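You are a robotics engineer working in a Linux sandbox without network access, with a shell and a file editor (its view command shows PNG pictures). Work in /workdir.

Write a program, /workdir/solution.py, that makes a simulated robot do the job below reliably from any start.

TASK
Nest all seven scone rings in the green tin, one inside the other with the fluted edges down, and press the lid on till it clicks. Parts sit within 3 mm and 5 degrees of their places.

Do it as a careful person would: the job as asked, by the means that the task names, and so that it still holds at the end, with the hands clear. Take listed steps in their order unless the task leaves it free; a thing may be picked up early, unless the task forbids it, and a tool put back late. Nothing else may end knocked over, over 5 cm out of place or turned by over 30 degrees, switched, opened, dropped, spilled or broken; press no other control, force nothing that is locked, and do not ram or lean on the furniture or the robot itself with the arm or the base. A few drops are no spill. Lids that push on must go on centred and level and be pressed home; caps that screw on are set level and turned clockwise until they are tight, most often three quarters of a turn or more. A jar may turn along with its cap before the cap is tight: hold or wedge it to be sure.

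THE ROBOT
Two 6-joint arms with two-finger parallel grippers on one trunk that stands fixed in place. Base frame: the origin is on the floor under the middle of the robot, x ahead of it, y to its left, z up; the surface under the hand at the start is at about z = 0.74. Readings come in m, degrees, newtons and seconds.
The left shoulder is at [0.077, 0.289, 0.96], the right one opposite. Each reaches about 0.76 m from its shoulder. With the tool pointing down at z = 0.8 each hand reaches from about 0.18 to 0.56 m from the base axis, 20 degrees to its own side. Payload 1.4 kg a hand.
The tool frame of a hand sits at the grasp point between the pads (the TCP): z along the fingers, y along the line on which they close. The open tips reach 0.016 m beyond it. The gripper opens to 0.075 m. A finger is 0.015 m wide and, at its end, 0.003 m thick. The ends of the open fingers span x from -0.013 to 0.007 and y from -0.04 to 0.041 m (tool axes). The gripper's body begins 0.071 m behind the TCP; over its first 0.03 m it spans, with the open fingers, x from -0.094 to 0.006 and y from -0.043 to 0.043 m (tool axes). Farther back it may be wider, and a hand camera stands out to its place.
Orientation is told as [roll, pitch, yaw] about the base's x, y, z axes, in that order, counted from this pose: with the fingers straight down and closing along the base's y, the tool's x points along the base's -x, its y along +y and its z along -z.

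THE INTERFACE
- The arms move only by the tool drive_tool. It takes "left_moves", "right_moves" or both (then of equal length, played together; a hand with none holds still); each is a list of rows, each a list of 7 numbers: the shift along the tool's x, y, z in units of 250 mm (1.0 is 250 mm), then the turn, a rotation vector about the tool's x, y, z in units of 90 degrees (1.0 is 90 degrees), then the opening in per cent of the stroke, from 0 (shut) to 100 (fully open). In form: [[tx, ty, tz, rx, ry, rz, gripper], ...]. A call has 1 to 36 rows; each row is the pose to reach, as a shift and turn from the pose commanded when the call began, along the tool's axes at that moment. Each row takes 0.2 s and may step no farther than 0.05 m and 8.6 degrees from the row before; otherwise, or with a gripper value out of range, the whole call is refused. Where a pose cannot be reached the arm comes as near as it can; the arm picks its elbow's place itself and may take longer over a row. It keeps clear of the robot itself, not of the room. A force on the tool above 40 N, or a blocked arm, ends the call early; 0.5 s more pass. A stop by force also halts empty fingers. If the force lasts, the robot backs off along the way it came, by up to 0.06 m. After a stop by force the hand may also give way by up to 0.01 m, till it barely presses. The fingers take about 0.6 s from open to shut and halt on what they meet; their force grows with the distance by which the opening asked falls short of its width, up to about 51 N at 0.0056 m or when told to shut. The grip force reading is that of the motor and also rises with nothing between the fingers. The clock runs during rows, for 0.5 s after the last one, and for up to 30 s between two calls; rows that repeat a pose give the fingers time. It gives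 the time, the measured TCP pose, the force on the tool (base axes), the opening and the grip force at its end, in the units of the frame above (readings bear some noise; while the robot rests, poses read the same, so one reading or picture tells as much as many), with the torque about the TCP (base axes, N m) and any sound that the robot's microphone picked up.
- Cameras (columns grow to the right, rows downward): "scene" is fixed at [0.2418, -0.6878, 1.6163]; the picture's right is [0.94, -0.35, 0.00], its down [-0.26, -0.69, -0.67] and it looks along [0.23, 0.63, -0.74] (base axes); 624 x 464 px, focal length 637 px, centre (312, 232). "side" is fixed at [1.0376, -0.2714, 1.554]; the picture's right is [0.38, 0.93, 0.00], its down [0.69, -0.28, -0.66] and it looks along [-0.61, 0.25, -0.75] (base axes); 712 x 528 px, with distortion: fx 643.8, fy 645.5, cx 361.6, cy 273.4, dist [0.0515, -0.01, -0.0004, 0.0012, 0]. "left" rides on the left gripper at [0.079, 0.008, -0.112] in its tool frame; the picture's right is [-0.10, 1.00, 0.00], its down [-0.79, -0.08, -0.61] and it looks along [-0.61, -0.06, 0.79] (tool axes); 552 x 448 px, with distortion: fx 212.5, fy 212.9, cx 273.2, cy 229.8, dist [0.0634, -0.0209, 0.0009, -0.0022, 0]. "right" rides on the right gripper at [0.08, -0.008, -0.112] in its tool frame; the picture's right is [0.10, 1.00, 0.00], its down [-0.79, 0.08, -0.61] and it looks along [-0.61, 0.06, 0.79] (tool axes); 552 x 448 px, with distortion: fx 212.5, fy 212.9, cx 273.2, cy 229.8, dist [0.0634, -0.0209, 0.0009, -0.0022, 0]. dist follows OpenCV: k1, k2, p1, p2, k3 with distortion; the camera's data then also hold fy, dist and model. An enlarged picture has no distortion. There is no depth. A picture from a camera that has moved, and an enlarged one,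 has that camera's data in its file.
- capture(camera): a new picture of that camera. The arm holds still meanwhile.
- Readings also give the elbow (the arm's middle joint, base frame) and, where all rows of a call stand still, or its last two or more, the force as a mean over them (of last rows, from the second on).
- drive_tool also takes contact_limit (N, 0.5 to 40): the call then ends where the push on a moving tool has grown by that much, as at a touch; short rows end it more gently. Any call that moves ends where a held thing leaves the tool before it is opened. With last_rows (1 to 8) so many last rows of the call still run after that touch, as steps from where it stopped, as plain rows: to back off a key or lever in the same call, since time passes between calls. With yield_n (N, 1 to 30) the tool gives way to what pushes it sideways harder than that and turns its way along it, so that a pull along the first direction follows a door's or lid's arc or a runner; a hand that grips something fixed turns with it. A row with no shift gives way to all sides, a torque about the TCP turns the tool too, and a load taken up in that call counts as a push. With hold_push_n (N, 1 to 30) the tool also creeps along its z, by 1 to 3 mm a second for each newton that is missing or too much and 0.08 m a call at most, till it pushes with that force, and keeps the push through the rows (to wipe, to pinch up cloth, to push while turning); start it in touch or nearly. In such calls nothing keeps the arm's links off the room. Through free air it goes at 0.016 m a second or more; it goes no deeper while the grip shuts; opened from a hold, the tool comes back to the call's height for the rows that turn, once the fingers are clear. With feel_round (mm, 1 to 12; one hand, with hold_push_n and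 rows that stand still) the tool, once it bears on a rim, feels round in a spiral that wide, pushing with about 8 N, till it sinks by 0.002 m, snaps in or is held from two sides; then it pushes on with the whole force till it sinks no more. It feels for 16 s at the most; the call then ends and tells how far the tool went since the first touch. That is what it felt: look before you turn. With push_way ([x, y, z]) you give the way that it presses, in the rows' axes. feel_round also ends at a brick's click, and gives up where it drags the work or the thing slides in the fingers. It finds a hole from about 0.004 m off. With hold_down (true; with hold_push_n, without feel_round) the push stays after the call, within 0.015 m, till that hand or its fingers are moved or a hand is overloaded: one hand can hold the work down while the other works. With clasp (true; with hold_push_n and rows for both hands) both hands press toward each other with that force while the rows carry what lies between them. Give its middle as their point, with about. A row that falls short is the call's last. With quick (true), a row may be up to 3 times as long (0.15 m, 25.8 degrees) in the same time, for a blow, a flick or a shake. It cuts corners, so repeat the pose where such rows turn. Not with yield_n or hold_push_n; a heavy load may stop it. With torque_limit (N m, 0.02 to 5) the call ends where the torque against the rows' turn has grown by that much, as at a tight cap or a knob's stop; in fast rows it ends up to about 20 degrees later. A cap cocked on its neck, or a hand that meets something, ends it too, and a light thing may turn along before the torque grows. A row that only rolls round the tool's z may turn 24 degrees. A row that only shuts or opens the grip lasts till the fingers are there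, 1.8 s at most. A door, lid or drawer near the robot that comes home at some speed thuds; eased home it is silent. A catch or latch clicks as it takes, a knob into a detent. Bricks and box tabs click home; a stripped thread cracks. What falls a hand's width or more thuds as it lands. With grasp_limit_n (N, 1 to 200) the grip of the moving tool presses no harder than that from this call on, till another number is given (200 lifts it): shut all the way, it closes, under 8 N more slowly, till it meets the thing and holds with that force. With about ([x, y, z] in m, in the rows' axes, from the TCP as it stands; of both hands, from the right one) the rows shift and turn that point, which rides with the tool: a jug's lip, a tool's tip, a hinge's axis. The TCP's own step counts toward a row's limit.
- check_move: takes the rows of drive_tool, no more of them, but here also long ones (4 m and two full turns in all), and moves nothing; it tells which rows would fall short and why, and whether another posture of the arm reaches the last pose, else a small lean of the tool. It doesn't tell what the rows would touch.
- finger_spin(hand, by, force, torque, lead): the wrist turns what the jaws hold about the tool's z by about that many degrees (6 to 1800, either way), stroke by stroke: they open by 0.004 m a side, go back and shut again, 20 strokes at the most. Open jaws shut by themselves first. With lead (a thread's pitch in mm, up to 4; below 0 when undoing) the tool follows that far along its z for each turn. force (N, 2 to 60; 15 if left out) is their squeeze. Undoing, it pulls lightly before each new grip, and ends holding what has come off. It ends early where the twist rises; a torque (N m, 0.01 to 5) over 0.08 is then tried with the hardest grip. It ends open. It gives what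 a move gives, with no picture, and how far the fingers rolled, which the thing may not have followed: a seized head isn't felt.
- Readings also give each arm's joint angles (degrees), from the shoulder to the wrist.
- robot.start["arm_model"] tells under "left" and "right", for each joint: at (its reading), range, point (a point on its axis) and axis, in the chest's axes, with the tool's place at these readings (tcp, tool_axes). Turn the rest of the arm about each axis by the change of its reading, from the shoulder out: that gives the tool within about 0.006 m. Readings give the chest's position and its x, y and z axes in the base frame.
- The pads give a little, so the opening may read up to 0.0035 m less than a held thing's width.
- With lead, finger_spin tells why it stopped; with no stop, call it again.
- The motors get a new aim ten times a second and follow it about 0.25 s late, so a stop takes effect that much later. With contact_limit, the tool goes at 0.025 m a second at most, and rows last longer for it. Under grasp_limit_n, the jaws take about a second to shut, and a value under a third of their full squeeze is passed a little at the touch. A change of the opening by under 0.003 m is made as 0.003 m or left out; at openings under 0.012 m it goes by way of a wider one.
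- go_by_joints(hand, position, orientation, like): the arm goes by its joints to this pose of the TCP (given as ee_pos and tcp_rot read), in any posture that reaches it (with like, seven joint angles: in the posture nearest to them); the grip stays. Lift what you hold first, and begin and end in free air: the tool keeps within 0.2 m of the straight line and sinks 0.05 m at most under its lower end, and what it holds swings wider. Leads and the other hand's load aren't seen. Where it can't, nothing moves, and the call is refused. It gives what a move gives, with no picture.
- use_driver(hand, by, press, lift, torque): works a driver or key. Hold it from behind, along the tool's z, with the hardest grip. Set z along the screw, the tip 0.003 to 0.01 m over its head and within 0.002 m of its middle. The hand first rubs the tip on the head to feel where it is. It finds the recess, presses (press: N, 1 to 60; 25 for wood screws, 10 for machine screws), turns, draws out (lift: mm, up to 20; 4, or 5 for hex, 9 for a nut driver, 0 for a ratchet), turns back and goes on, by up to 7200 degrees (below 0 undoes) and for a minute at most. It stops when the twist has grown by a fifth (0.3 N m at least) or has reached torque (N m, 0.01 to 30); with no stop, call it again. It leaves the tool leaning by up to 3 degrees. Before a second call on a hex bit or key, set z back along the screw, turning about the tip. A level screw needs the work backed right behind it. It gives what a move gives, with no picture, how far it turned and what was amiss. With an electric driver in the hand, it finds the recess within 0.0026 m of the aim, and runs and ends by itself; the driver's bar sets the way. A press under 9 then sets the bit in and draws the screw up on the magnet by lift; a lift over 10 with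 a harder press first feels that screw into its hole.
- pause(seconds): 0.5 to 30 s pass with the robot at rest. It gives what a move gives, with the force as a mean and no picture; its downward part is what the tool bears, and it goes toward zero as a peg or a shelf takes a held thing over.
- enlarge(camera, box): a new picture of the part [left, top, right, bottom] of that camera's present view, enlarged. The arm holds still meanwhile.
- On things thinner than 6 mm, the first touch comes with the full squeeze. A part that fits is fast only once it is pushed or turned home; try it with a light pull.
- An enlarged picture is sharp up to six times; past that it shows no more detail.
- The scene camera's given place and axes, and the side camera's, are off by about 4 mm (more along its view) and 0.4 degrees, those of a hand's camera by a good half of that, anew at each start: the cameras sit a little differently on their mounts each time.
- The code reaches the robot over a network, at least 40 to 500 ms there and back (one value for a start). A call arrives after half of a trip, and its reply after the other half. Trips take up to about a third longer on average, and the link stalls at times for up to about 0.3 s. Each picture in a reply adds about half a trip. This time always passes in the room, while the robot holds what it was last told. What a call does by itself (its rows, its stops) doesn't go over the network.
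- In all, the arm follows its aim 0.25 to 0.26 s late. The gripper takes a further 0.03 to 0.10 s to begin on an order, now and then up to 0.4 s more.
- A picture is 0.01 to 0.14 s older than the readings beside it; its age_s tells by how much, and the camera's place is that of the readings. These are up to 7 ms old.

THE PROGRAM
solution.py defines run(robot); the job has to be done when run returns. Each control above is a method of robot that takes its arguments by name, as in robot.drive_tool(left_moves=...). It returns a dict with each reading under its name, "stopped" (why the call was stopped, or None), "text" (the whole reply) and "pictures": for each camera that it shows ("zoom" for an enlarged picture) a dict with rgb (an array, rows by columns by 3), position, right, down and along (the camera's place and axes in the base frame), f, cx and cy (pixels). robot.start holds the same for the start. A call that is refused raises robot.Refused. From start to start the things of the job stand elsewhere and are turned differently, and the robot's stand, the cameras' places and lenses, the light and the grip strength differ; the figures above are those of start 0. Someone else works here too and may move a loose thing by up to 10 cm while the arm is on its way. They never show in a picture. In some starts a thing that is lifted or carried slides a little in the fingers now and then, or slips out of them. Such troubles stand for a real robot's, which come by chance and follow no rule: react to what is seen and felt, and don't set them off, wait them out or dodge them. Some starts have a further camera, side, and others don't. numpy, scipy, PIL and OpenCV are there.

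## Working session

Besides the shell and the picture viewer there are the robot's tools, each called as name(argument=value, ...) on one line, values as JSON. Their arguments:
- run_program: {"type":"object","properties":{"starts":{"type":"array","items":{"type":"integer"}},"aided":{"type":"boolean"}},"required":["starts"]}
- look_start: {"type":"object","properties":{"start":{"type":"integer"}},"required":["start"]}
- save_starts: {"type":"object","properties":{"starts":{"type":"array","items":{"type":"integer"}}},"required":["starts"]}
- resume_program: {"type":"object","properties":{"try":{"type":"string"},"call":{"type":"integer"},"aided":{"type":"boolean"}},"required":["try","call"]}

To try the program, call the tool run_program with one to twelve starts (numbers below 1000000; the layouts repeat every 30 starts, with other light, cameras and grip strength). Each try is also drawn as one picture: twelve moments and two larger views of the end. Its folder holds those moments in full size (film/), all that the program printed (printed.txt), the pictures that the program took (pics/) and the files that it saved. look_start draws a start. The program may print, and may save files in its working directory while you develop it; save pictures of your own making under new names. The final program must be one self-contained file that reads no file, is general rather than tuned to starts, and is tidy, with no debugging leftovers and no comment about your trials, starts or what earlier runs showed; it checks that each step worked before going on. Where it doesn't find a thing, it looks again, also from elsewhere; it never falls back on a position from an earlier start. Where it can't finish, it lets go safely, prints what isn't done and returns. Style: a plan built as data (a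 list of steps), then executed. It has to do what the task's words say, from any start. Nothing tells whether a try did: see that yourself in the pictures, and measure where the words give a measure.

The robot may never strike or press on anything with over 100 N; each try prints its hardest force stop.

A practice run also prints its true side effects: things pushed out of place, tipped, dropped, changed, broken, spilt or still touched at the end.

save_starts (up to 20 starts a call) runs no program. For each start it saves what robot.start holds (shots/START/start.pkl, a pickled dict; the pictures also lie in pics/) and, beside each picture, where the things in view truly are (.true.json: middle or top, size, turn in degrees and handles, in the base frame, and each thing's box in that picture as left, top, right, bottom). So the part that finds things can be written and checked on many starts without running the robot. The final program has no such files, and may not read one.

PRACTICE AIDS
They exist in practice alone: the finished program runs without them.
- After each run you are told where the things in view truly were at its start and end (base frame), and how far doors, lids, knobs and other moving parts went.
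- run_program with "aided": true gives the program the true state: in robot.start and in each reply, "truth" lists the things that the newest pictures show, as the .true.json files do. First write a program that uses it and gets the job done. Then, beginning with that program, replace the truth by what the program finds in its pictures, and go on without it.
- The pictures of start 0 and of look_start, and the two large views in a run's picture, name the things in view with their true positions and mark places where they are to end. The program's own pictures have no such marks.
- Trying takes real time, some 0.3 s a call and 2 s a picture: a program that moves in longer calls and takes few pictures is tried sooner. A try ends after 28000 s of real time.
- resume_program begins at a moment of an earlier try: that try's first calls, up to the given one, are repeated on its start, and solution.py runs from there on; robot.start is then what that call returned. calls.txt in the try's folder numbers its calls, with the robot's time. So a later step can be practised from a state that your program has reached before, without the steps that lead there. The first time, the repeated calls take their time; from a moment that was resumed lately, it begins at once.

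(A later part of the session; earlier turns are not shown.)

View /workdir/tmp/m_scene_0.png

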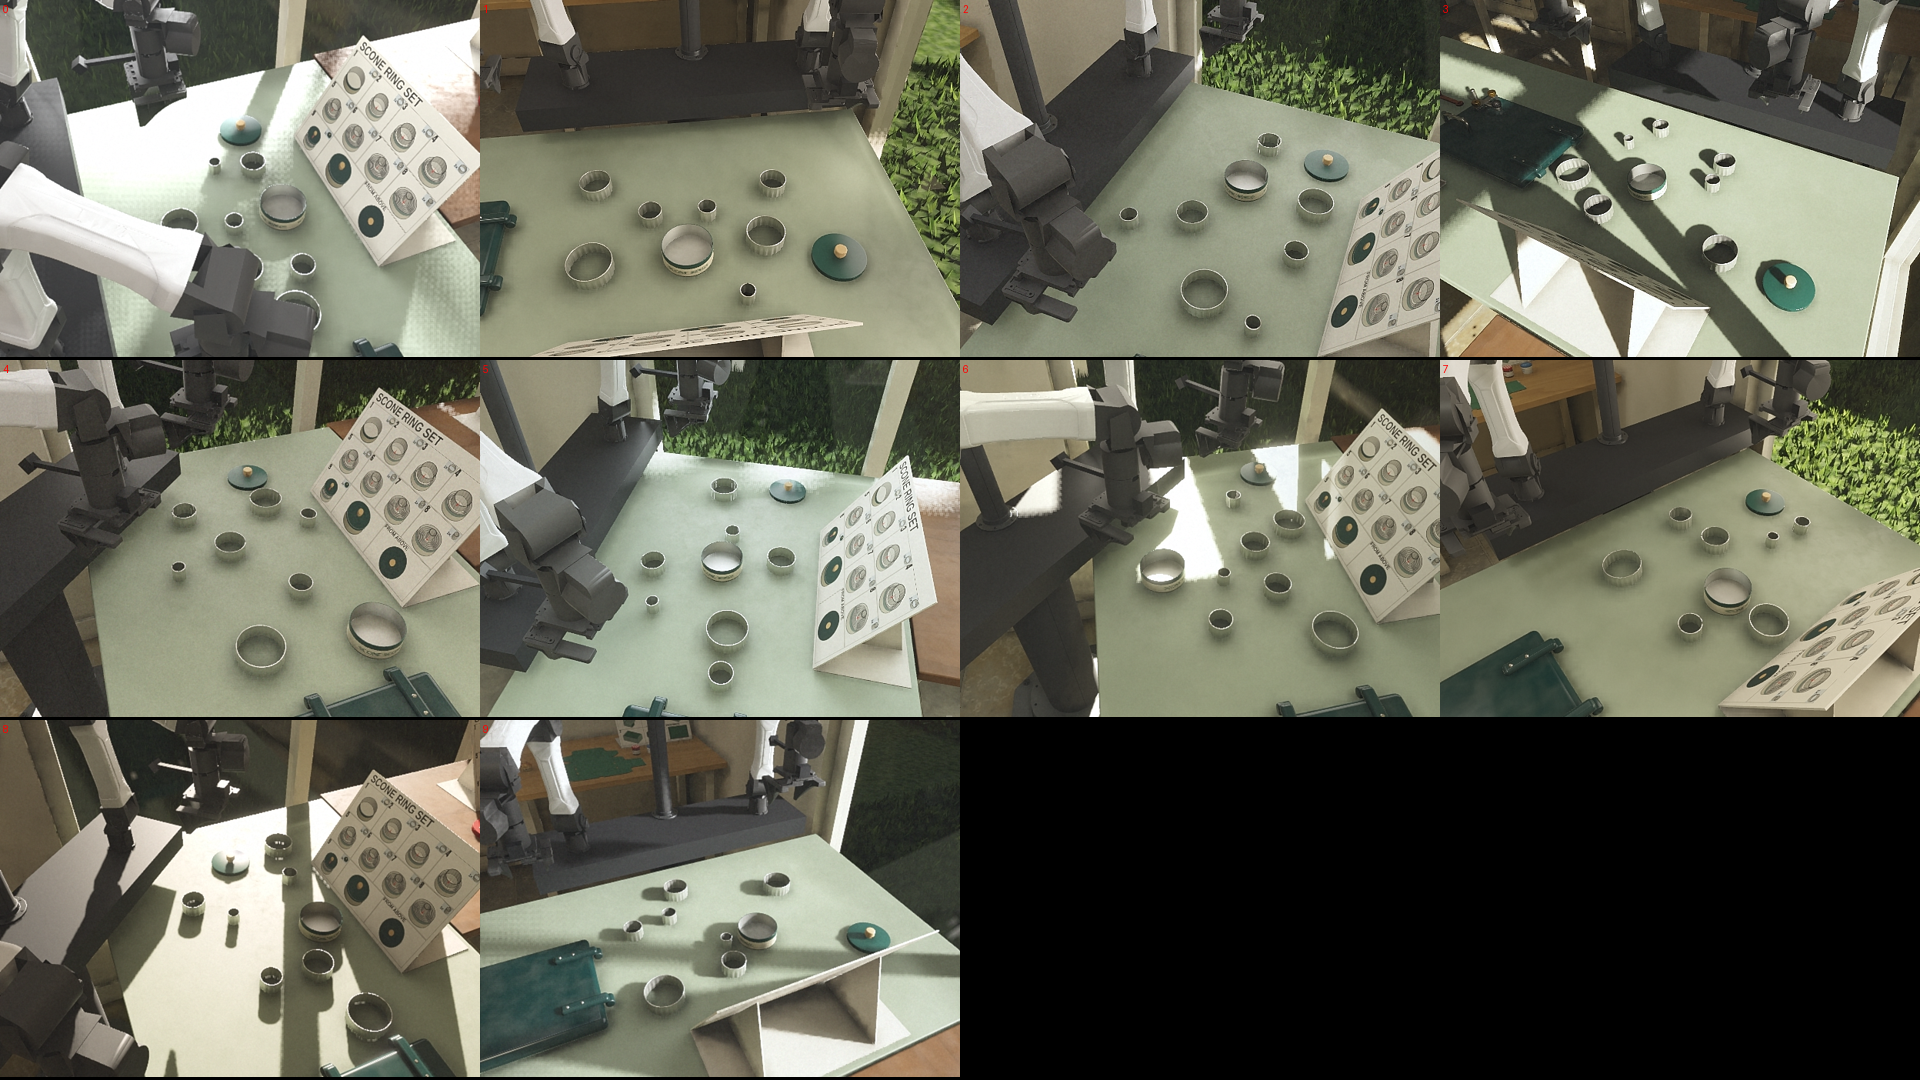

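View /workdir/tmp/m_scene_10.png

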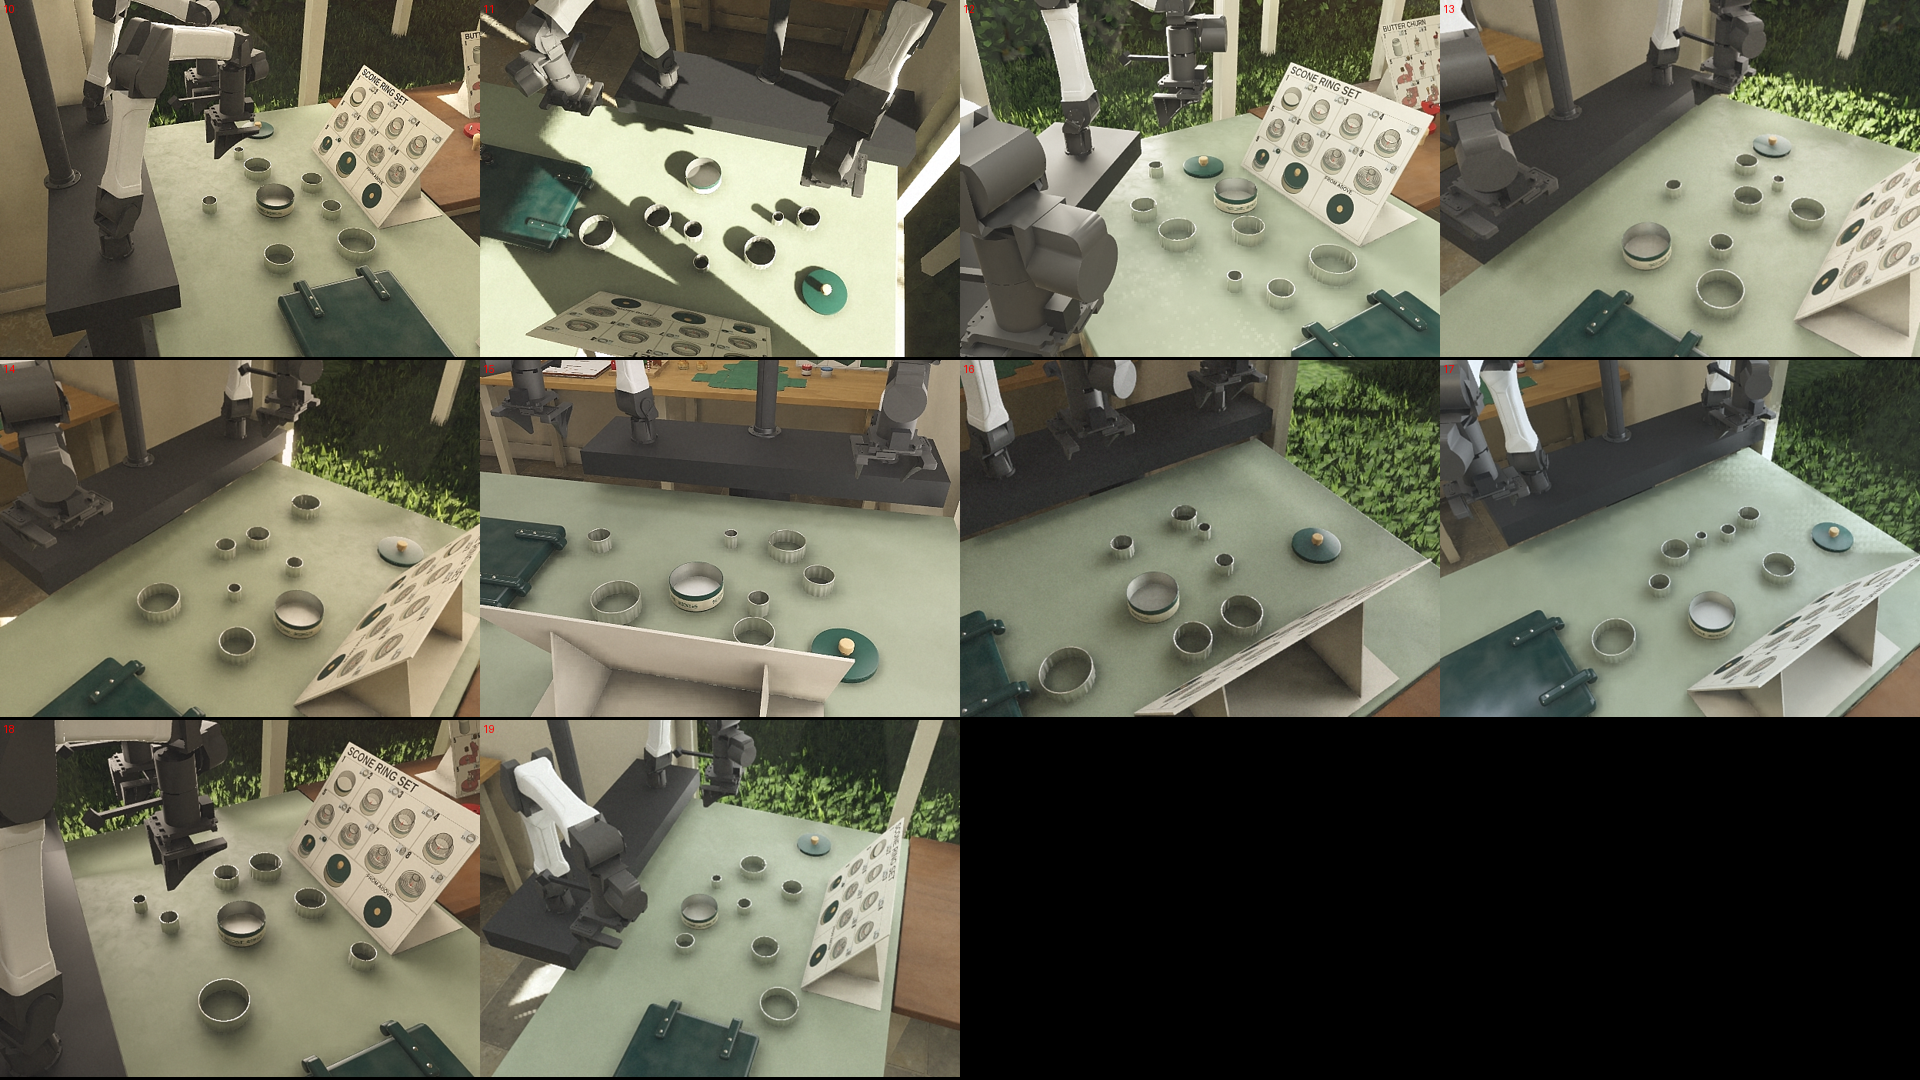

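View /workdir/tmp/m_scene_20.png

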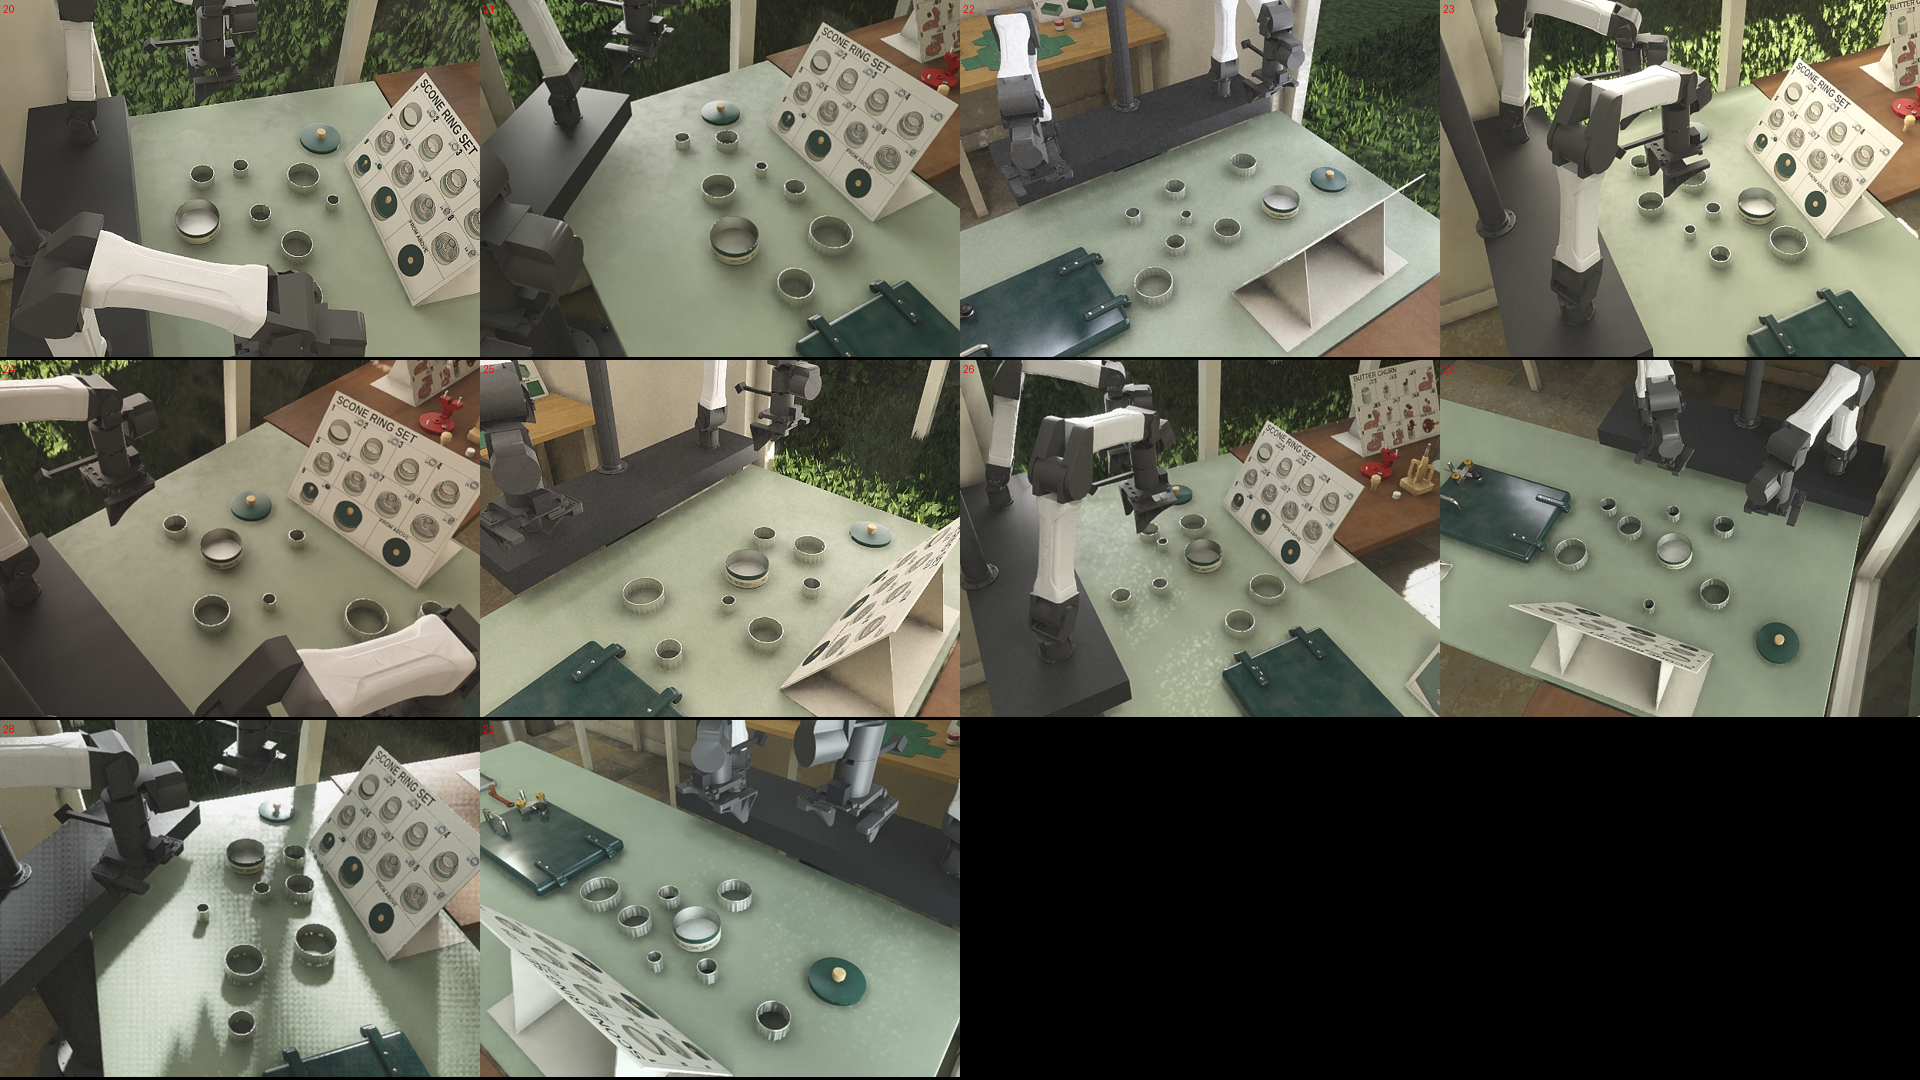

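```bash
cd /workdir; cat > solution.py <<'E'
import numpy as np, pickle
def proj(p,X):
    d=np.array(X)-p['position']
    z=d@p['along']
    return p['cx']+p['f']*(d@p['right'])/z, p['cy']+p['f']*(d@p['down'])/z
def run(robot):
    s=robot.start
    print(s.keys())
    print(s['truth'])
    r=robot.enlarge(camera='scene',box=[380,70,624,310])
    print(r.keys(), r['text'], {k:(v if k!='rgb' else v.shape) for k,v in r['pictures']['zoom'].items()})
    robot.enlarge(camera='scene',box=[380,70,520,200])
    robot.enlarge(camera='scene',box=[470,130,624,310])
    robot.enlarge(camera='scene',box=[380,150,510,310])
    tr=s['truth']
    if isinstance(tr,dict): tr=tr.get('things',tr)
    for t in tr:
        if 'tin' in t['name'] or ('ring' in t['name'] and t['size'][0] in (0.03,0.09,0.06)):
            for c in ('scene','side'):
                u,v=proj(s['pictures'][c],t['centre'])
                try:
                    r=robot.enlarge(camera=c,box=[int(u-52),int(v-40),int(u+52),int(v+40)])
                    print(t['name'],c,r['pictures']['zoom']['rgb'].shape, r.get('clock'))
                except robot.Refused as e: print(e)
E
```

```text
(no output)
```

run_program(starts=[12], aided=true)

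```text
start 12: the program ran to its end; ended at 1 s after 14 calls; force stops 0; side effects: none; picture: runs/003_start12/film.png
truly, at the start (base frame, m): green ring tin middle [0.432, 0.346, 0.76], turned 36.0 degrees; fluted scone ring middle [0.489, 0.055, 0.756], turned -13.0 degrees; fluted scone ring middle [0.203, 0.425, 0.756], turned 168.0 degrees; fluted scone ring middle [0.576, 0.045, 0.756], turned 70.0 degrees; fluted scone ring middle [0.239, 0.239, 0.756], turned -166.0 degrees; fluted scone ring middle [0.486, 0.219, 0.756], turned -28.0 degrees; fluted scone ring middle [0.342, 0.168, 0.756], turned -146.0 degrees; fluted scone ring middle [0.664, 0.153, 0.756], turned -167.0 degrees; green tin lid middle [0.316, 0.49, 0.757], turned -107.0 degrees; leaflet middle [0.63, 0.452, 0.873], turned -43.0 degrees
truly, at the end (base frame, m): green ring tin middle [0.432, 0.346, 0.76], turned 36.0 degrees; fluted scone ring middle [0.489, 0.055, 0.756], turned -13.0 degrees; fluted scone ring middle [0.203, 0.425, 0.756], turned 168.0 degrees; fluted scone ring middle [0.576, 0.045, 0.756], turned 70.0 degrees; fluted scone ring middle [0.239, 0.239, 0.756], turned -166.0 degrees; fluted scone ring middle [0.486, 0.219, 0.756], turned -28.0 degrees; fluted scone ring middle [0.342, 0.168, 0.756], turned -146.0 degrees; fluted scone ring middle [0.664, 0.153, 0.756], turned -167.0 degrees; green tin lid middle [0.316, 0.49, 0.757], turned -107.0 degrees; leaflet middle [0.63, 0.452, 0.873], turned -43.0 degrees
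 'left_elbow', 'right_ee_pos', 'right_tcp_rot', 'right_ft_force', 'right_wrist_torque', 'right_finger_gap', 'right_grip_force', 'right_joint angles', 'right_elbow', 'chest position', 'chest axes', 'truth', 'pictures', 'arm_model'])
[{'name': 'green ring tin', 'centre': [0.432, 0.346, 0.76], 'size': [0.102, 0.102, 0.04], 'yaw': 36.0, 'tilt': 0, 'foot_top_z': [0.74, 0.78]}, {'name': 'fluted scone ring', 'centre': [0.489, 0.055, 0.756], 'size': [0.03, 0.03, 0.032], 'yaw': -13.0, 'tilt': 0, 'foot_top_z': [0.74, 0.772]}, {'name': 'fluted scone ring', 'centre': [0.203, 0.425, 0.756], 'size': [0.04, 0.04, 0.032], 'yaw': 168.0, 'tilt': 0, 'foot_top_z': [0.74, 0.772]}, {'name': 'fluted scone ring', 'centre': [0.576, 0.045, 0.756], 'size': [0.05, 0.05, 0.032], 'yaw': 70.0, 'tilt': 0, 'foot_top_z': [0.74, 0.772]}, {'name': 'fluted scone ring', 'centre': [0.239, 0.239, 0.756], 'size': [0.06, 0.06, 0.032], 'yaw': -166.0, 'tilt': 0, 'foot_top_z': [0.74, 0.772]}, {'name': 'fluted scone ring', 'centre': [0.486, 0.219, 0.756], 'size': [0.07, 0.07, 0.032], 'yaw': -28.0, 'tilt': 0, 'foot_top_z': [0.74, 0.772]}, {'name': 'fluted scone ring', 'centre': [0.342, 0.168, 0.756], 'size': [0.08, 0.08, 0.032], 'yaw': -146.0, 'tilt': 0, 'foot_top_z': [0.74, 0.772]}, {'name': 'fluted scone ring', 'centre': [0.664, 0.153, 0.756], 'size': [0.09, 0.09, 0.032], 'yaw': -167.0, 'tilt': 0, 'foot_top_z': [0.74, 0.772]}, {'name': 'green tin lid', 'centre': [0.316, 0.49, 0.757], 'size': [0.11, 0.11, 0.033], 'yaw': -107.0, 'tilt': 0, 'foot_top_z': [0.74, 0.773]}, {'name': 'leaflet', 'centre': [0.63, 0.452, 0.873], 'size': [0.42, 0.193, 0.265], 'yaw': -43.0, 'tilt': 0, 'foot_top_z': [0.74, 1.005]}]
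dict_keys(['stopped', 'text', '1.93 times; it has an f, cx and cy of its own', 'truth', 'pictures']) 1.93 times; it has an f, cx and cy of its own {'position': array([ 0.6061, -0.6361,  1.3892]), 'right': array([0.9663, 0.2574, 0.    ]), 'down': array([ 0.1305, -0.49  , -0.8619]), 'along': array([-0.2218,  0.8329, -0.5071]), 'f': 1232.3, 'cx': 20.8, 'cy': 313.2, 'age_s': 0.037, 'rgb': (464, 624, 3)}
green ring tin scene (464, 624, 3) None
green ring tin side (526, 712, 3) None
fluted scone ring scene (464, 624, 3) None
fluted scone ring side (526, 712, 3) None
fluted scone ring scene (464, 624, 3) None
fluted scone ring side (526, 712, 3) None
fluted scone ring scene (464, 624, 3) None
fluted scone ring side (526, 712, 3) None
green tin lid scene (464, 624, 3) None
green tin lid side (526, 712, 3) None
```

```bash
cd /workdir; ls runs/003_start12 runs/003_start12/*/; cat runs/003_start12/calls.txt; cat > /tmp/mont.py <<'E'
from PIL import Image, ImageDraw
import sys,os
out,cols,w=sys.argv[1],int(sys.argv[2]),int(sys.argv[3])
fs=sys.argv[4:]
ims=[Image.open(f).convert('RGB') for f in fs]
ims=[a.resize((w,int(a.size[1]*w/a.size[0])),Image.LANCZOS) for a in ims]
H=max(a.size[1] for a in ims)
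im=Image.new('RGB',(w*cols,H*((len(ims)+cols-1)//cols)))
for k,(a,f) in enumerate(zip(ims,fs)):
    ImageDraw.Draw(a).text((3,3),os.path.basename(f),fill=(255,0,0))
    im.paste(a,(k%cols*w,k//cols*H))
im.save(out)
E
cp /tmp/mont.py tmp/mont.py; f=$(ls runs/003_start12/pics/*zoom*.png); python3 tmp/mont.py tmp/a.png 2 900 $(echo "$f"|head -4);  python3 tmp/mont.py tmp/b.png 4 500 $(echo "$f"|tail -10)
```

```text
runs/003_start12:
calls.txt
film
film.png
pics
printed.txt
solution.py

runs/003_start12/film/:
00_0s.png
01_0s.png
02_0s.png
03_0s.png
04_0s.png
05_0s.png
06_1s.png
07_1s.png
08_1s.png
09_1s.png
10_1s.png
11_1s.png

runs/003_start12/pics/:
000_left.json
000_left.png
000_right.json
000_right.png
000_scene.json
000_scene.png
000_side.json
000_side.png
001_zoom.json
001_zoom.png
002_zoom.json
002_zoom.png
003_zoom.json
003_zoom.png
004_zoom.json
004_zoom.png
005_zoom.json
005_zoom.png
006_zoom.json
006_zoom.png
007_zoom.json
007_zoom.png
008_zoom.json
008_zoom.png
009_zoom.json
009_zoom.png
010_zoom.json
010_zoom.png
011_zoom.json
011_zoom.png
012_zoom.json
012_zoom.png
013_zoom.json
013_zoom.png
014_zoom.json
014_zoom.png
1 0.1 s enlarge
2 0.2 s enlarge
3 0.3 s enlarge
4 0.4 s enlarge
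5 0.5 s enlarge
6 0.6 s enlarge
7 0.7 s enlarge
8 0.8 s enlarge
9 0.8 s enlarge
10 0.9 s enlarge
11 1.0 s enlarge
12 1.1 s enlarge
13 1.2 s enlarge
14 1.3 s enlarge
```

View /workdir/tmp/a.png

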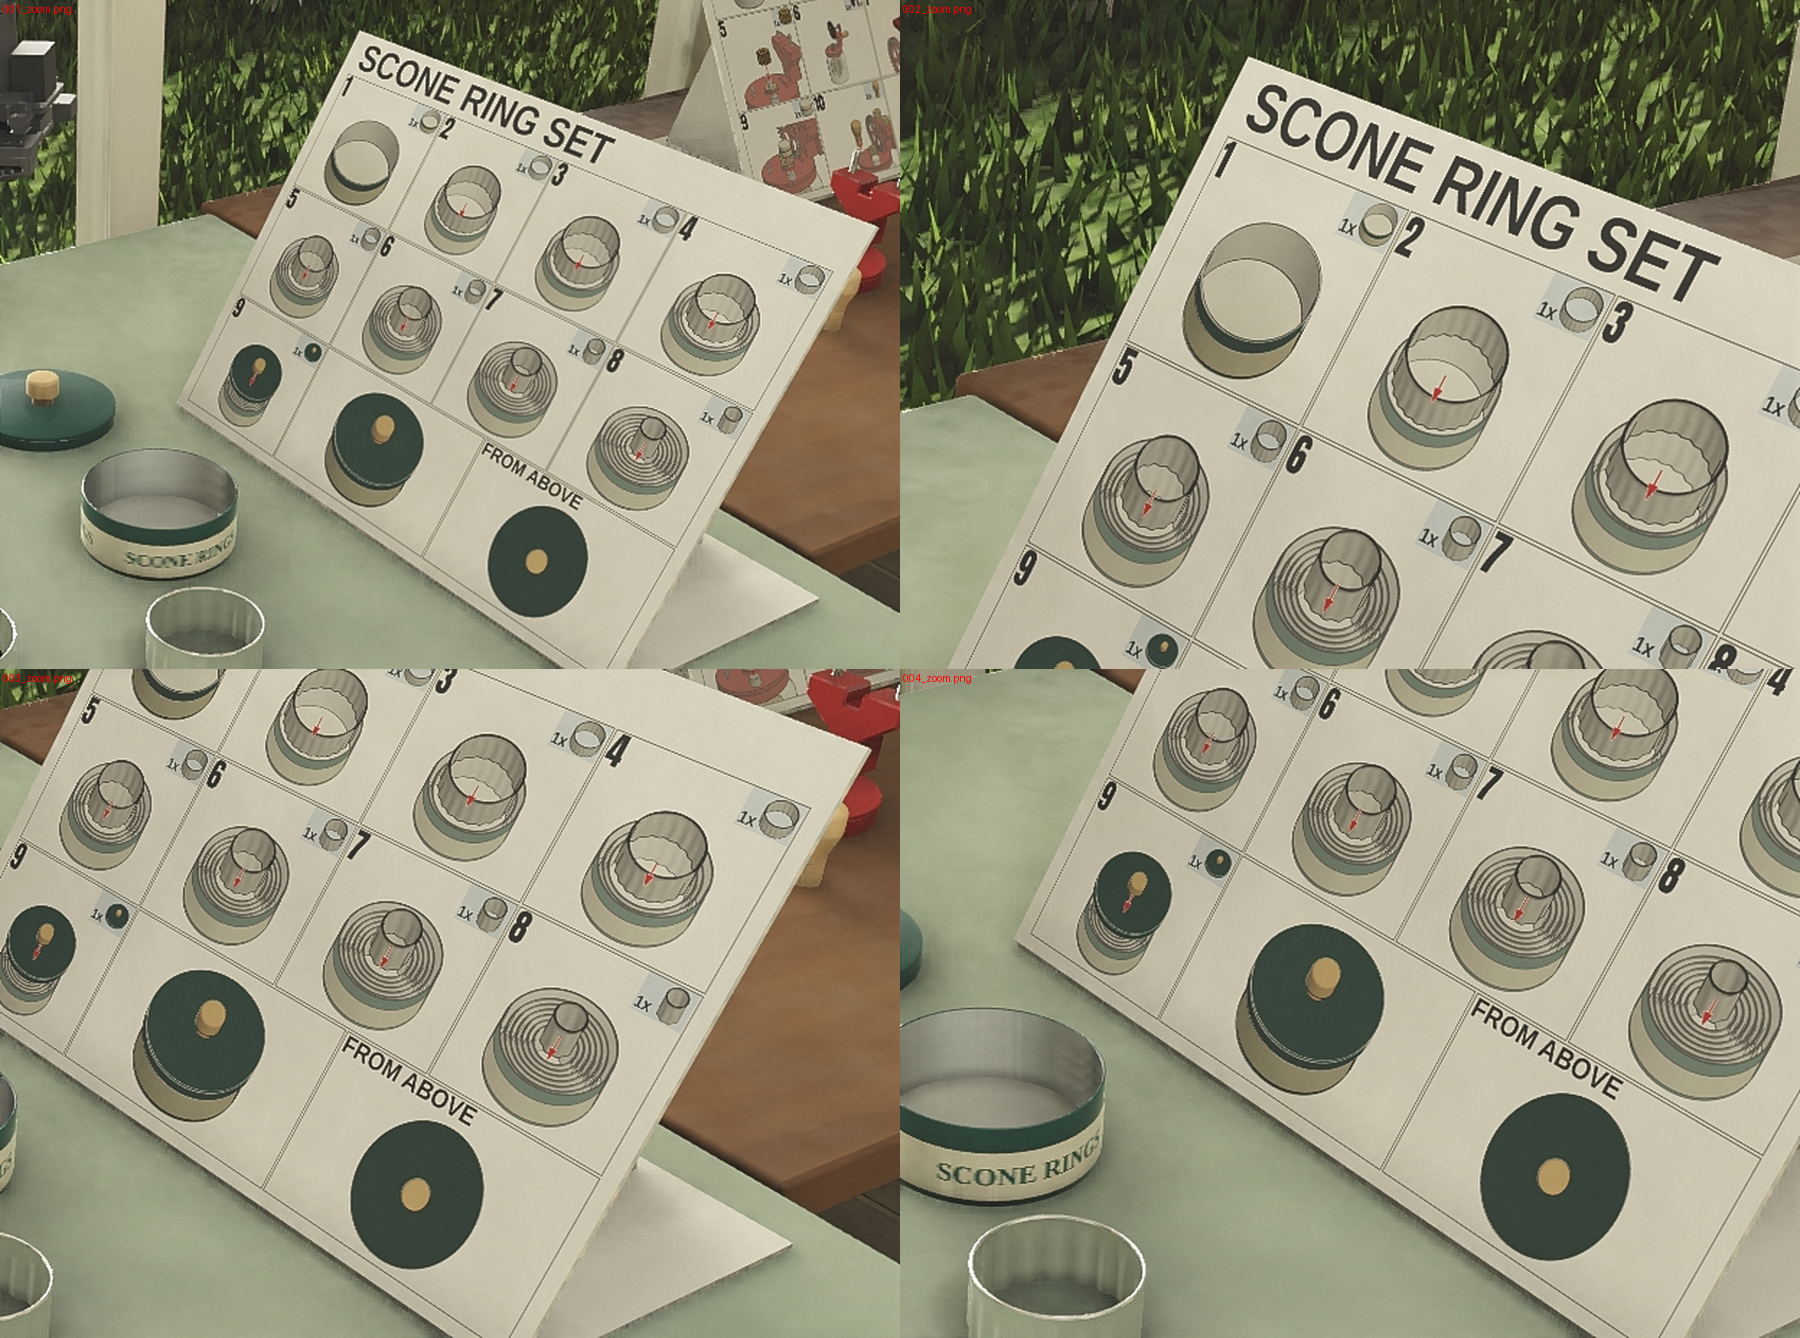

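View /workdir/tmp/b.png

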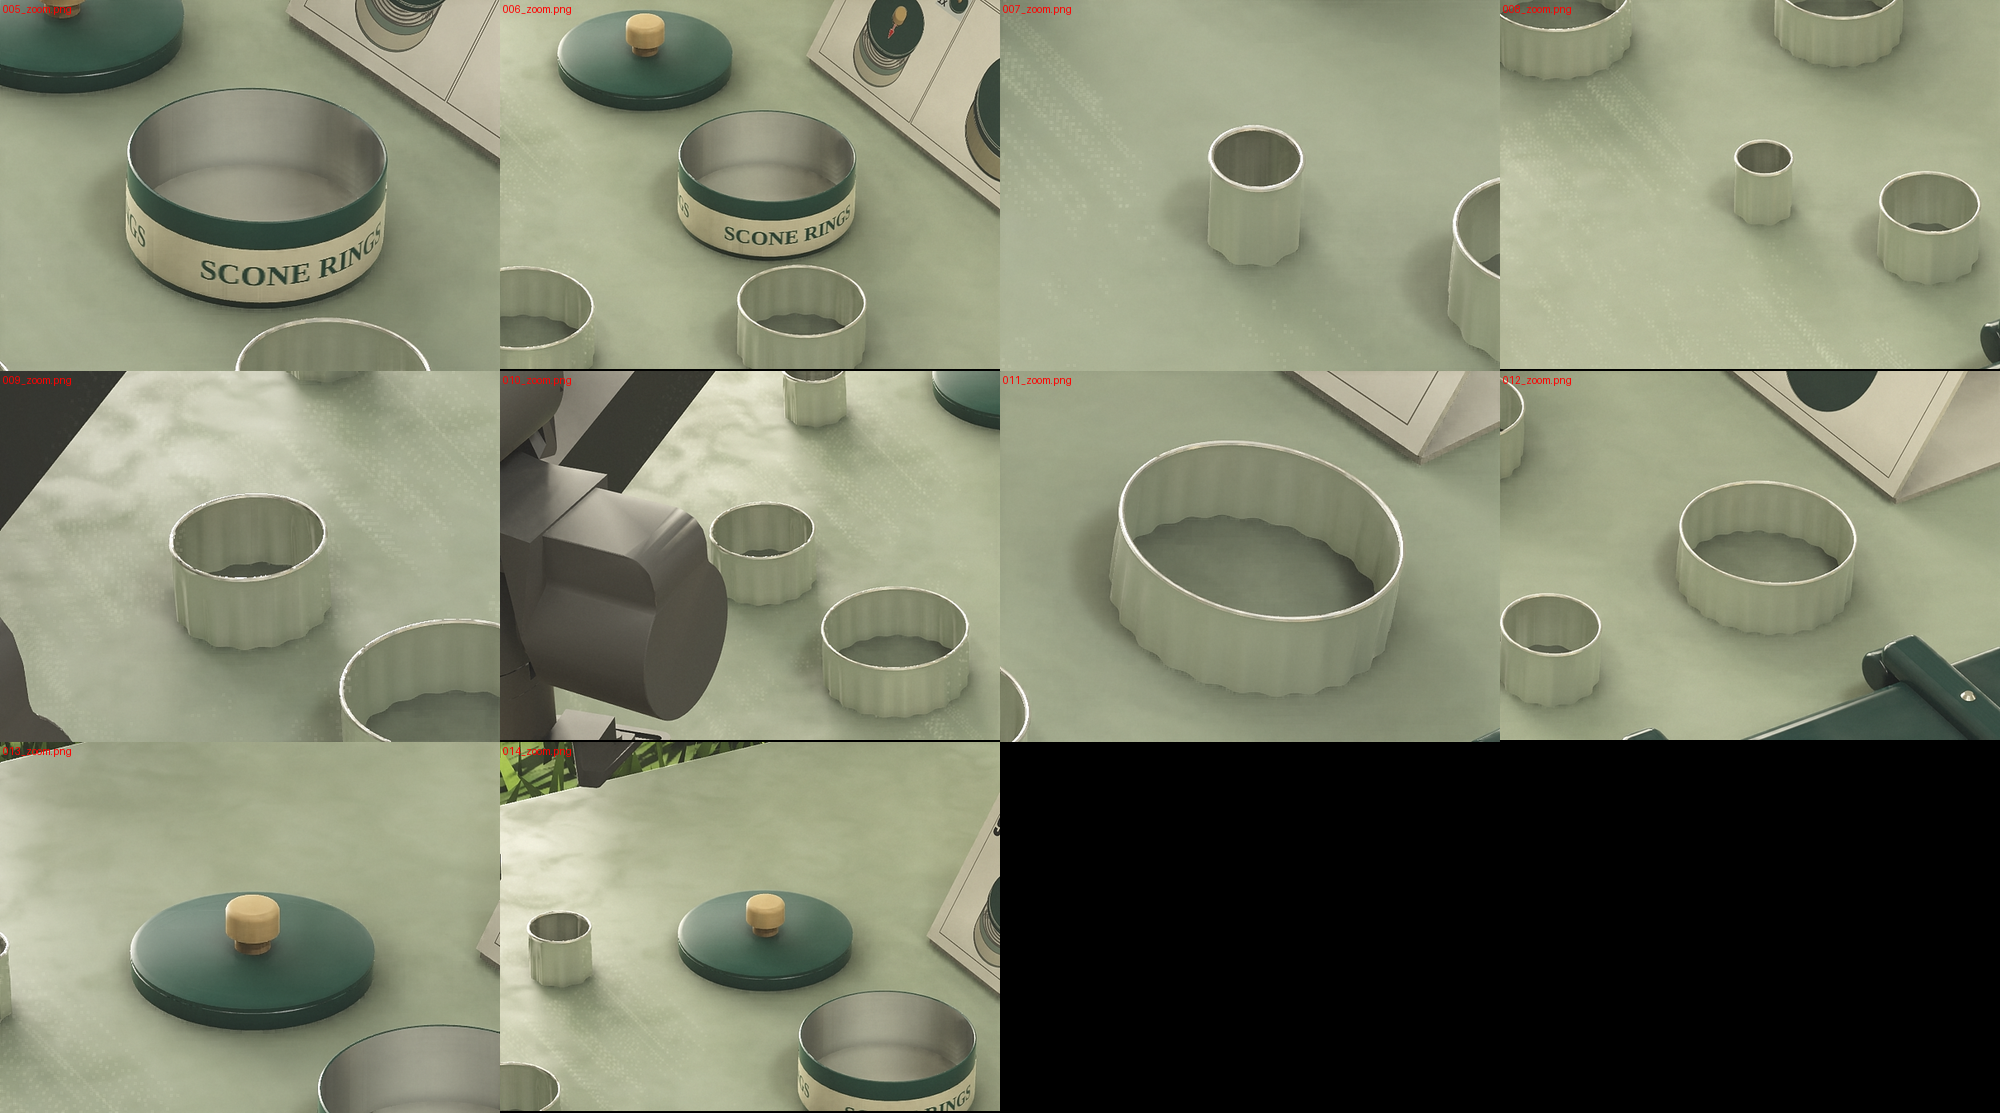

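```bash
cd /workdir; mkdir -p dev; cat > dev/truth.py <<'E'
import pickle, json, glob, numpy as np
def layout(i):
    th={}
    for f in glob.glob(f'/workdir/shots/{i}/pics/*.true.json'):
        for t in json.load(open(f))['things']:
            if 'scone ring' in t['name']: th[int(round(t['size'][0]*100))*10]=np.array(t['centre'][:2])
            elif t['name']=='green ring tin': th['tin']=np.array(t['centre'][:2])
            elif t['name']=='green tin lid': th['lid']=np.array(t['centre'][:2])
    return th
E
cat > /tmp/r.py <<'E'
import sys; sys.path.insert(0,'dev')
from truth import *
B={'L':np.array([.06,.3]),'R':np.array([.06,-.3])}
for i in range(30):
    th=layout(i)
    f=lambda k:'%3.0f/%3.0f'%tuple(1000*np.linalg.norm(th[k]-B[a]) for a in 'LR')
    ks=list(th); 
    rad={k:(k/2000 if isinstance(k,int) else .051 if k=='tin' else .055) for k in ks}
    gap=min(np.linalg.norm(th[a]-th[b])-rad[a]-rad[b] for a in ks for b in ks if a!=b)
    print('%2d'%i,'tin',f('tin'),'lid',f('lid'),'|',' '.join(f(k) for k in range(90,20,-10)),'gap %.0f'%(gap*1000))
E
python3 /tmp/r.py
cat > solution.py <<'E'
import numpy as np, pickle, time, os
def run(robot):
    print(os.getcwd(), [m for m in dir(robot) if not m.startswith('_')])
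    t=time.time()
    def show(tag,r):
        print('==',tag,round(time.time()-t,1),list(r.get('pictures',{})),r['stopped']); print(r['text'])
    r=robot.drive_tool(left_moves=[[0,0,0.1*k,0,0,0,100] for k in (1,2,3)]); show('down',r)
    print(r.keys())
    r=robot.check_move(left_moves=[[-1.5,0,0,0,0,0,100]]); show('check',r); print(r.keys())
    r=robot.go_by_joints(hand='left',position=[0.45,0.1,0.88],orientation=[0,0,0]); show('gbj',r)
    r=robot.capture(camera='left'); show('cap',r); print(r.keys())
    r=robot.pause(seconds=0.5); show('pause',r)
    def proj(p,X):
        d=np.array(X)-p['position']; z=d@p['along']
        return p['cx']+p['f']*(d@p['right'])/z, p['cy']+p['f']*(d@p['down'])/z
    for yaw,g in ((0,100),(0,0),(60,0),(-60,40)):
        r=robot.go_by_joints(hand='left',position=[0.45,0.1,0.86],orientation=[0,0,yaw])
        r=robot.drive_tool(left_moves=[[0,0,0,0,0,0,g]]*3)
        print(yaw,g,r['left_ee_pos'],r['left_tcp_rot'],r['left_finger_gap'],r['left_joint angles'],r['left_ft_force'],round(time.time()-t,1))
        u,v=proj(robot.start['pictures']['scene'],np.array(r['left_ee_pos'])+[0,0,0.04])
        robot.enlarge(camera='scene',box=[int(u-90),int(v-67),int(u+90),int(v+67)])
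        robot.enlarge(camera='left',box=[150,140,400,340])
E
```

```text
 0 tin 638/554 lid 526/719 | 762/430 453/373 630/387 550/614 726/489 552/447 459/567 gap 36
 1 tin 600/535 lid 528/752 | 740/491 502/610 619/275 352/546 573/409 490/475 645/681 gap 42
 2 tin 417/563 lid 538/779 | 646/418 577/682 449/406 386/689 641/600 433/274 740/520 gap 53
 3 tin 574/446 lid 517/800 | 762/467 536/684 712/552 352/418 526/213 412/472 614/289 gap 33
 4 tin 679/829 lid 348/888 | 550/608 366/831 322/661 174/653 509/733 470/872 293/528 gap 38
 5 tin 528/474 lid 533/797 | 705/456 351/646 626/615 452/318 792/462 473/543 575/290 gap 33
 6 tin 283/506 lid 403/956 | 633/800 437/860 375/738 480/726 469/579 291/803 373/625 gap 50
 7 tin 596/521 lid 296/617 | 574/276 681/625 430/457 360/368 692/498 430/682 448/599 gap 20
 8 tin 533/822 lid 286/802 | 717/805 439/944 571/749 216/607 511/636 440/866 329/653 gap 47
 9 tin 497/580 lid 570/855 | 741/547 289/595 410/298 614/585 608/317 510/343 541/525 gap 23
10 tin 591/459 lid 511/782 | 837/548 495/551 718/354 660/599 739/559 453/333 428/601 gap 48
11 tin 487/306 lid 494/742 | 807/489 487/580 646/417 328/579 580/467 614/558 381/526 gap 38
12 tin 375/745 lid 319/830 | 622/755 311/546 434/671 189/568 576/621 190/739 494/557 gap 48
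13 tin 586/329 lid 369/726 | 717/507 594/682 484/555 371/603 602/483 394/387 478/648 gap 50
14 tin 668/546 lid 598/793 | 637/265 316/617 733/468 396/443 436/357 522/520 588/398 gap 37
15 tin 565/497 lid 546/747 | 706/514 333/477 591/653 392/595 684/323 516/582 417/380 gap 30
16 tin 633/475 lid 506/741 | 831/520 663/642 724/602 378/430 518/327 526/555 421/484 gap 24
17 tin 694/560 lid 523/789 | 795/466 567/648 512/390 368/566 627/413 425/508 452/441 gap 34
18 tin 559/450 lid 375/641 | 632/289 586/654 690/604 491/572 811/576 416/384 326/425 gap 34
19 tin 521/355 lid 550/808 | 876/592 441/569 713/526 589/635 624/317 553/482 424/441 gap 44
20 tin 333/431 lid 603/831 | 627/430 536/673 562/505 286/563 455/515 378/621 611/657 gap 46
21 tin 495/618 lid 410/923 | 663/810 390/677 656/685 386/820 559/818 271/748 471/800 gap 59
22 tin 462/666 lid 449/819 | 742/505 268/569 543/546 403/361 607/452 548/293 505/426 gap 63
23 tin 674/550 lid 512/747 | 773/527 489/535 405/405 336/553 641/361 568/459 541/363 gap 44
24 tin 437/652 lid 590/820 | 703/545 372/468 659/424 386/738 847/647 619/708 500/507 gap 43
25 tin 508/490 lid 556/840 | 601/284 492/651 712/568 396/547 751/436 612/638 619/469 gap 51
26 tin 592/504 lid 532/767 | 785/539 549/613 762/415 420/534 469/259 526/340 469/492 gap 28
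27 tin 534/455 lid 552/802 | 811/501 524/616 629/366 364/428 685/307 492/321 683/623 gap 46
28 tin 276/749 lid 420/979 | 527/736 458/575 430/788 403/851 576/547 350/701 286/550 gap 39
29 tin 564/476 lid 353/621 | 788/475 472/352 697/495 517/689 625/395 568/583 660/580 gap 44
```

run_program(starts=[15])

```text
start 15: the program ran to its end; ended at 14 s after 21 calls; force stops 0; side effects: none; picture: runs/004_start15/film.png
truly, at the start (base frame, m): green ring tin middle [0.495, -0.06, 0.76], turned -173.0 degrees; fluted scone ring middle [0.322, -0.025, 0.756], turned -63.0 degrees; fluted scone ring middle [0.517, 0.061, 0.756], turned 11.0 degrees; fluted scone ring middle [0.383, -0.303, 0.756], turned 15.0 degrees; fluted scone ring middle [0.429, 0.167, 0.756], turned -126.0 degrees; fluted scone ring middle [0.602, 0.064, 0.756], turned 160.0 degrees; fluted scone ring middle [0.324, 0.097, 0.756], turned 6.0 degrees; fluted scone ring middle [0.563, -0.195, 0.756], turned -14.0 degrees; green tin lid middle [0.6, 0.216, 0.757], turned -94.0 degrees; black pivot nut middle [0.421, -0.682, 0.797], turned -90.0 degrees; spare oven door middle [0.497, -0.573, 0.78], turned -90.0 degrees; brass keeper nut middle [0.389, -0.732, 0.8], turned -90.0 degrees; latch keeper middle [0.421, -0.732, 0.784], turned -90.0 degrees; brass keeper nut middle [0.453, -0.732, 0.8], turned -90.0 degrees; new latch middle [0.421, -0.738, 0.799], turned -90.0 degrees
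truly, at the end (base frame, m): green ring tin middle [0.495, -0.06, 0.76], turned -173.0 degrees; fluted scone ring middle [0.322, -0.025, 0.756], turned -63.0 degrees; fluted scone ring middle [0.517, 0.061, 0.756], turned 11.0 degrees; fluted scone ring middle [0.383, -0.303, 0.756], turned 15.0 degrees; fluted scone ring middle [0.429, 0.167, 0.756], turned -126.0 degrees; fluted scone ring middle [0.602, 0.064, 0.756], turned 160.0 degrees; fluted scone ring middle [0.324, 0.097, 0.756], turned 6.0 degrees; fluted scone ring middle [0.563, -0.195, 0.756], turned -14.0 degrees; green tin lid middle [0.6, 0.216, 0.757], turned -94.0 degrees; black pivot nut middle [0.421, -0.682, 0.797], turned -90.0 degrees; spare oven door middle [0.497, -0.573, 0.78], turned -90.0 degrees; brass keeper nut middle [0.389, -0.732, 0.8], turned -90.0 degrees; leaflet middle [0.794, -0.025, 0.873], turned -90.0 degrees; latch keeper middle [0.421, -0.732, 0.784], turned -90.0 degrees; brass keeper nut middle [0.453, -0.732, 0.8], turned -90.0 degrees; new latch middle [0.421, -0.738, 0.799], turned -90.0 degrees
ist_torque', 'right_finger_gap', 'right_grip_force', 'right_joint angles', 'right_elbow', "left joints allow a turn about the tool's z of", 'chest position', 'chest axes', 'pictures'])
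== check 1.2 [] None
left hand would fall short: row 1 (row 1: joint 4 at its end (1 is at the shoulder); short by 0.213 m and 0.0 degrees; no clear posture reaches the last pose from here)
dict_keys(['stopped', 'text', 'left hand would fall short', 'pictures'])
== gbj 2.5 [] None
clock: 2.6
left_ee_pos: [0.4499, 0.0996, 0.8814]
left_tcp_rot: [-0.5, -0.1, -0.2]
left_ft_force: [-12.8, 5.4, -2.7]
left_wrist_torque: [-0.09, -0.08, -0.03]
left_finger_gap: 0.075
left_grip_force: 0.0
left_joint angles: [24.7, 50.8, 0.0, 54.2, 74.7, 89.6, 24.5]
left_elbow: [0.264, 0.2059, 1.127]
right_ee_pos: [0.2814, -0.4312, 0.9612]
right_tcp_rot: [-0.8, 0.2, -0.2]
right_ft_force: [0.2, -1.0, -0.1]
right_wrist_torque: [0.03, 0.0, 0.0]
right_finger_gap: 0.075
right_grip_force: 0.1
right_joint angles: [-25.9, 5.3, 0.0, 103.4, 71.2, 90.8, -25.6]
right_elbow: [0.1, -0.3191, 1.223]
chest position: [0.0, -0.0001, 0.96]
chest axes: [[1.0, -0.0001, 0.0], [0.0001, 1.0, 0.0], [0.0, 0.0, 1.0]]
== cap 3.6 ['left'] None
taken
dict_keys(['stopped', 'text', 'taken', 'pictures'])
== pause 4.6 [] None
clock: 3.8
left_ee_pos: [0.4503, 0.0991, 0.8815]
left_tcp_rot: [-0.6, -0.3, -0.2]
left_ft_force: [-3.8, 2.6, -1.7]
left_mean force: [-3.81, 1.7, -0.95]
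left_wrist_torque: [-0.04, -0.02, -0.01]
left_finger_gap: 0.075
left_grip_force: 0.1
left_joint angles: [24.7, 50.7, 0.0, 54.2, 74.6, 89.6, 24.5]
left_elbow: [0.264, 0.2059, 1.127]
right_ee_pos: [0.2814, -0.4311, 0.9612]
right_tcp_rot: [-0.8, 0.2, -0.2]
right_ft_force: [0.2, 0.8, 0.1]
right_mean force: [-0.03, 0.05, 0.01]
right_wrist_torque: [0.02, -0.02, 0.03]
right_finger_gap: 0.075
right_grip_force: 0.1
right_joint angles: [-25.8, 5.3, 0.0, 103.4, 71.2, 90.8, -25.6]
right_elbow: [0.1, -0.3191, 1.223]
chest position: [0.0, -0.0001, 0.96]
chest axes: [[1.0, 0.0, 0.0], [0.0, 1.0, 0.0], [0.0, 0.0, 1.0]]
0 100 [0.4501, 0.0989, 0.8641] [-0.5, -0.2, -0.2] 0.075 [24.7, 51.1, 0.0, 57.5, 71.0, 89.6, 24.5] [-0.6, 0.6, 0.8] 7.1
0 0 [0.4494, 0.0997, 0.8621] [-0.2, -0.1, 0.0] 0.0 [24.7, 51.1, 0.0, 57.9, 70.8, 89.8, 24.8] [-2.8, 0.5, 0.2] 11.5
60 0 [0.4486, 0.0996, 0.8572] [0.4, 0.2, 59.9] 0.0 [21.5, 42.4, 0.0, 74.5, 63.5, 89.9, 81.4] [2.4, -2.1, -0.6] 15.3
-60 40 [0.451, 0.1002, 0.8615] [0.0, -0.2, -59.8] 0.0301 [29.9, 50.8, 0.0, 58.6, 70.4, 89.9, -30.0] [-2.9, 0.7, -0.3] 20.1
```

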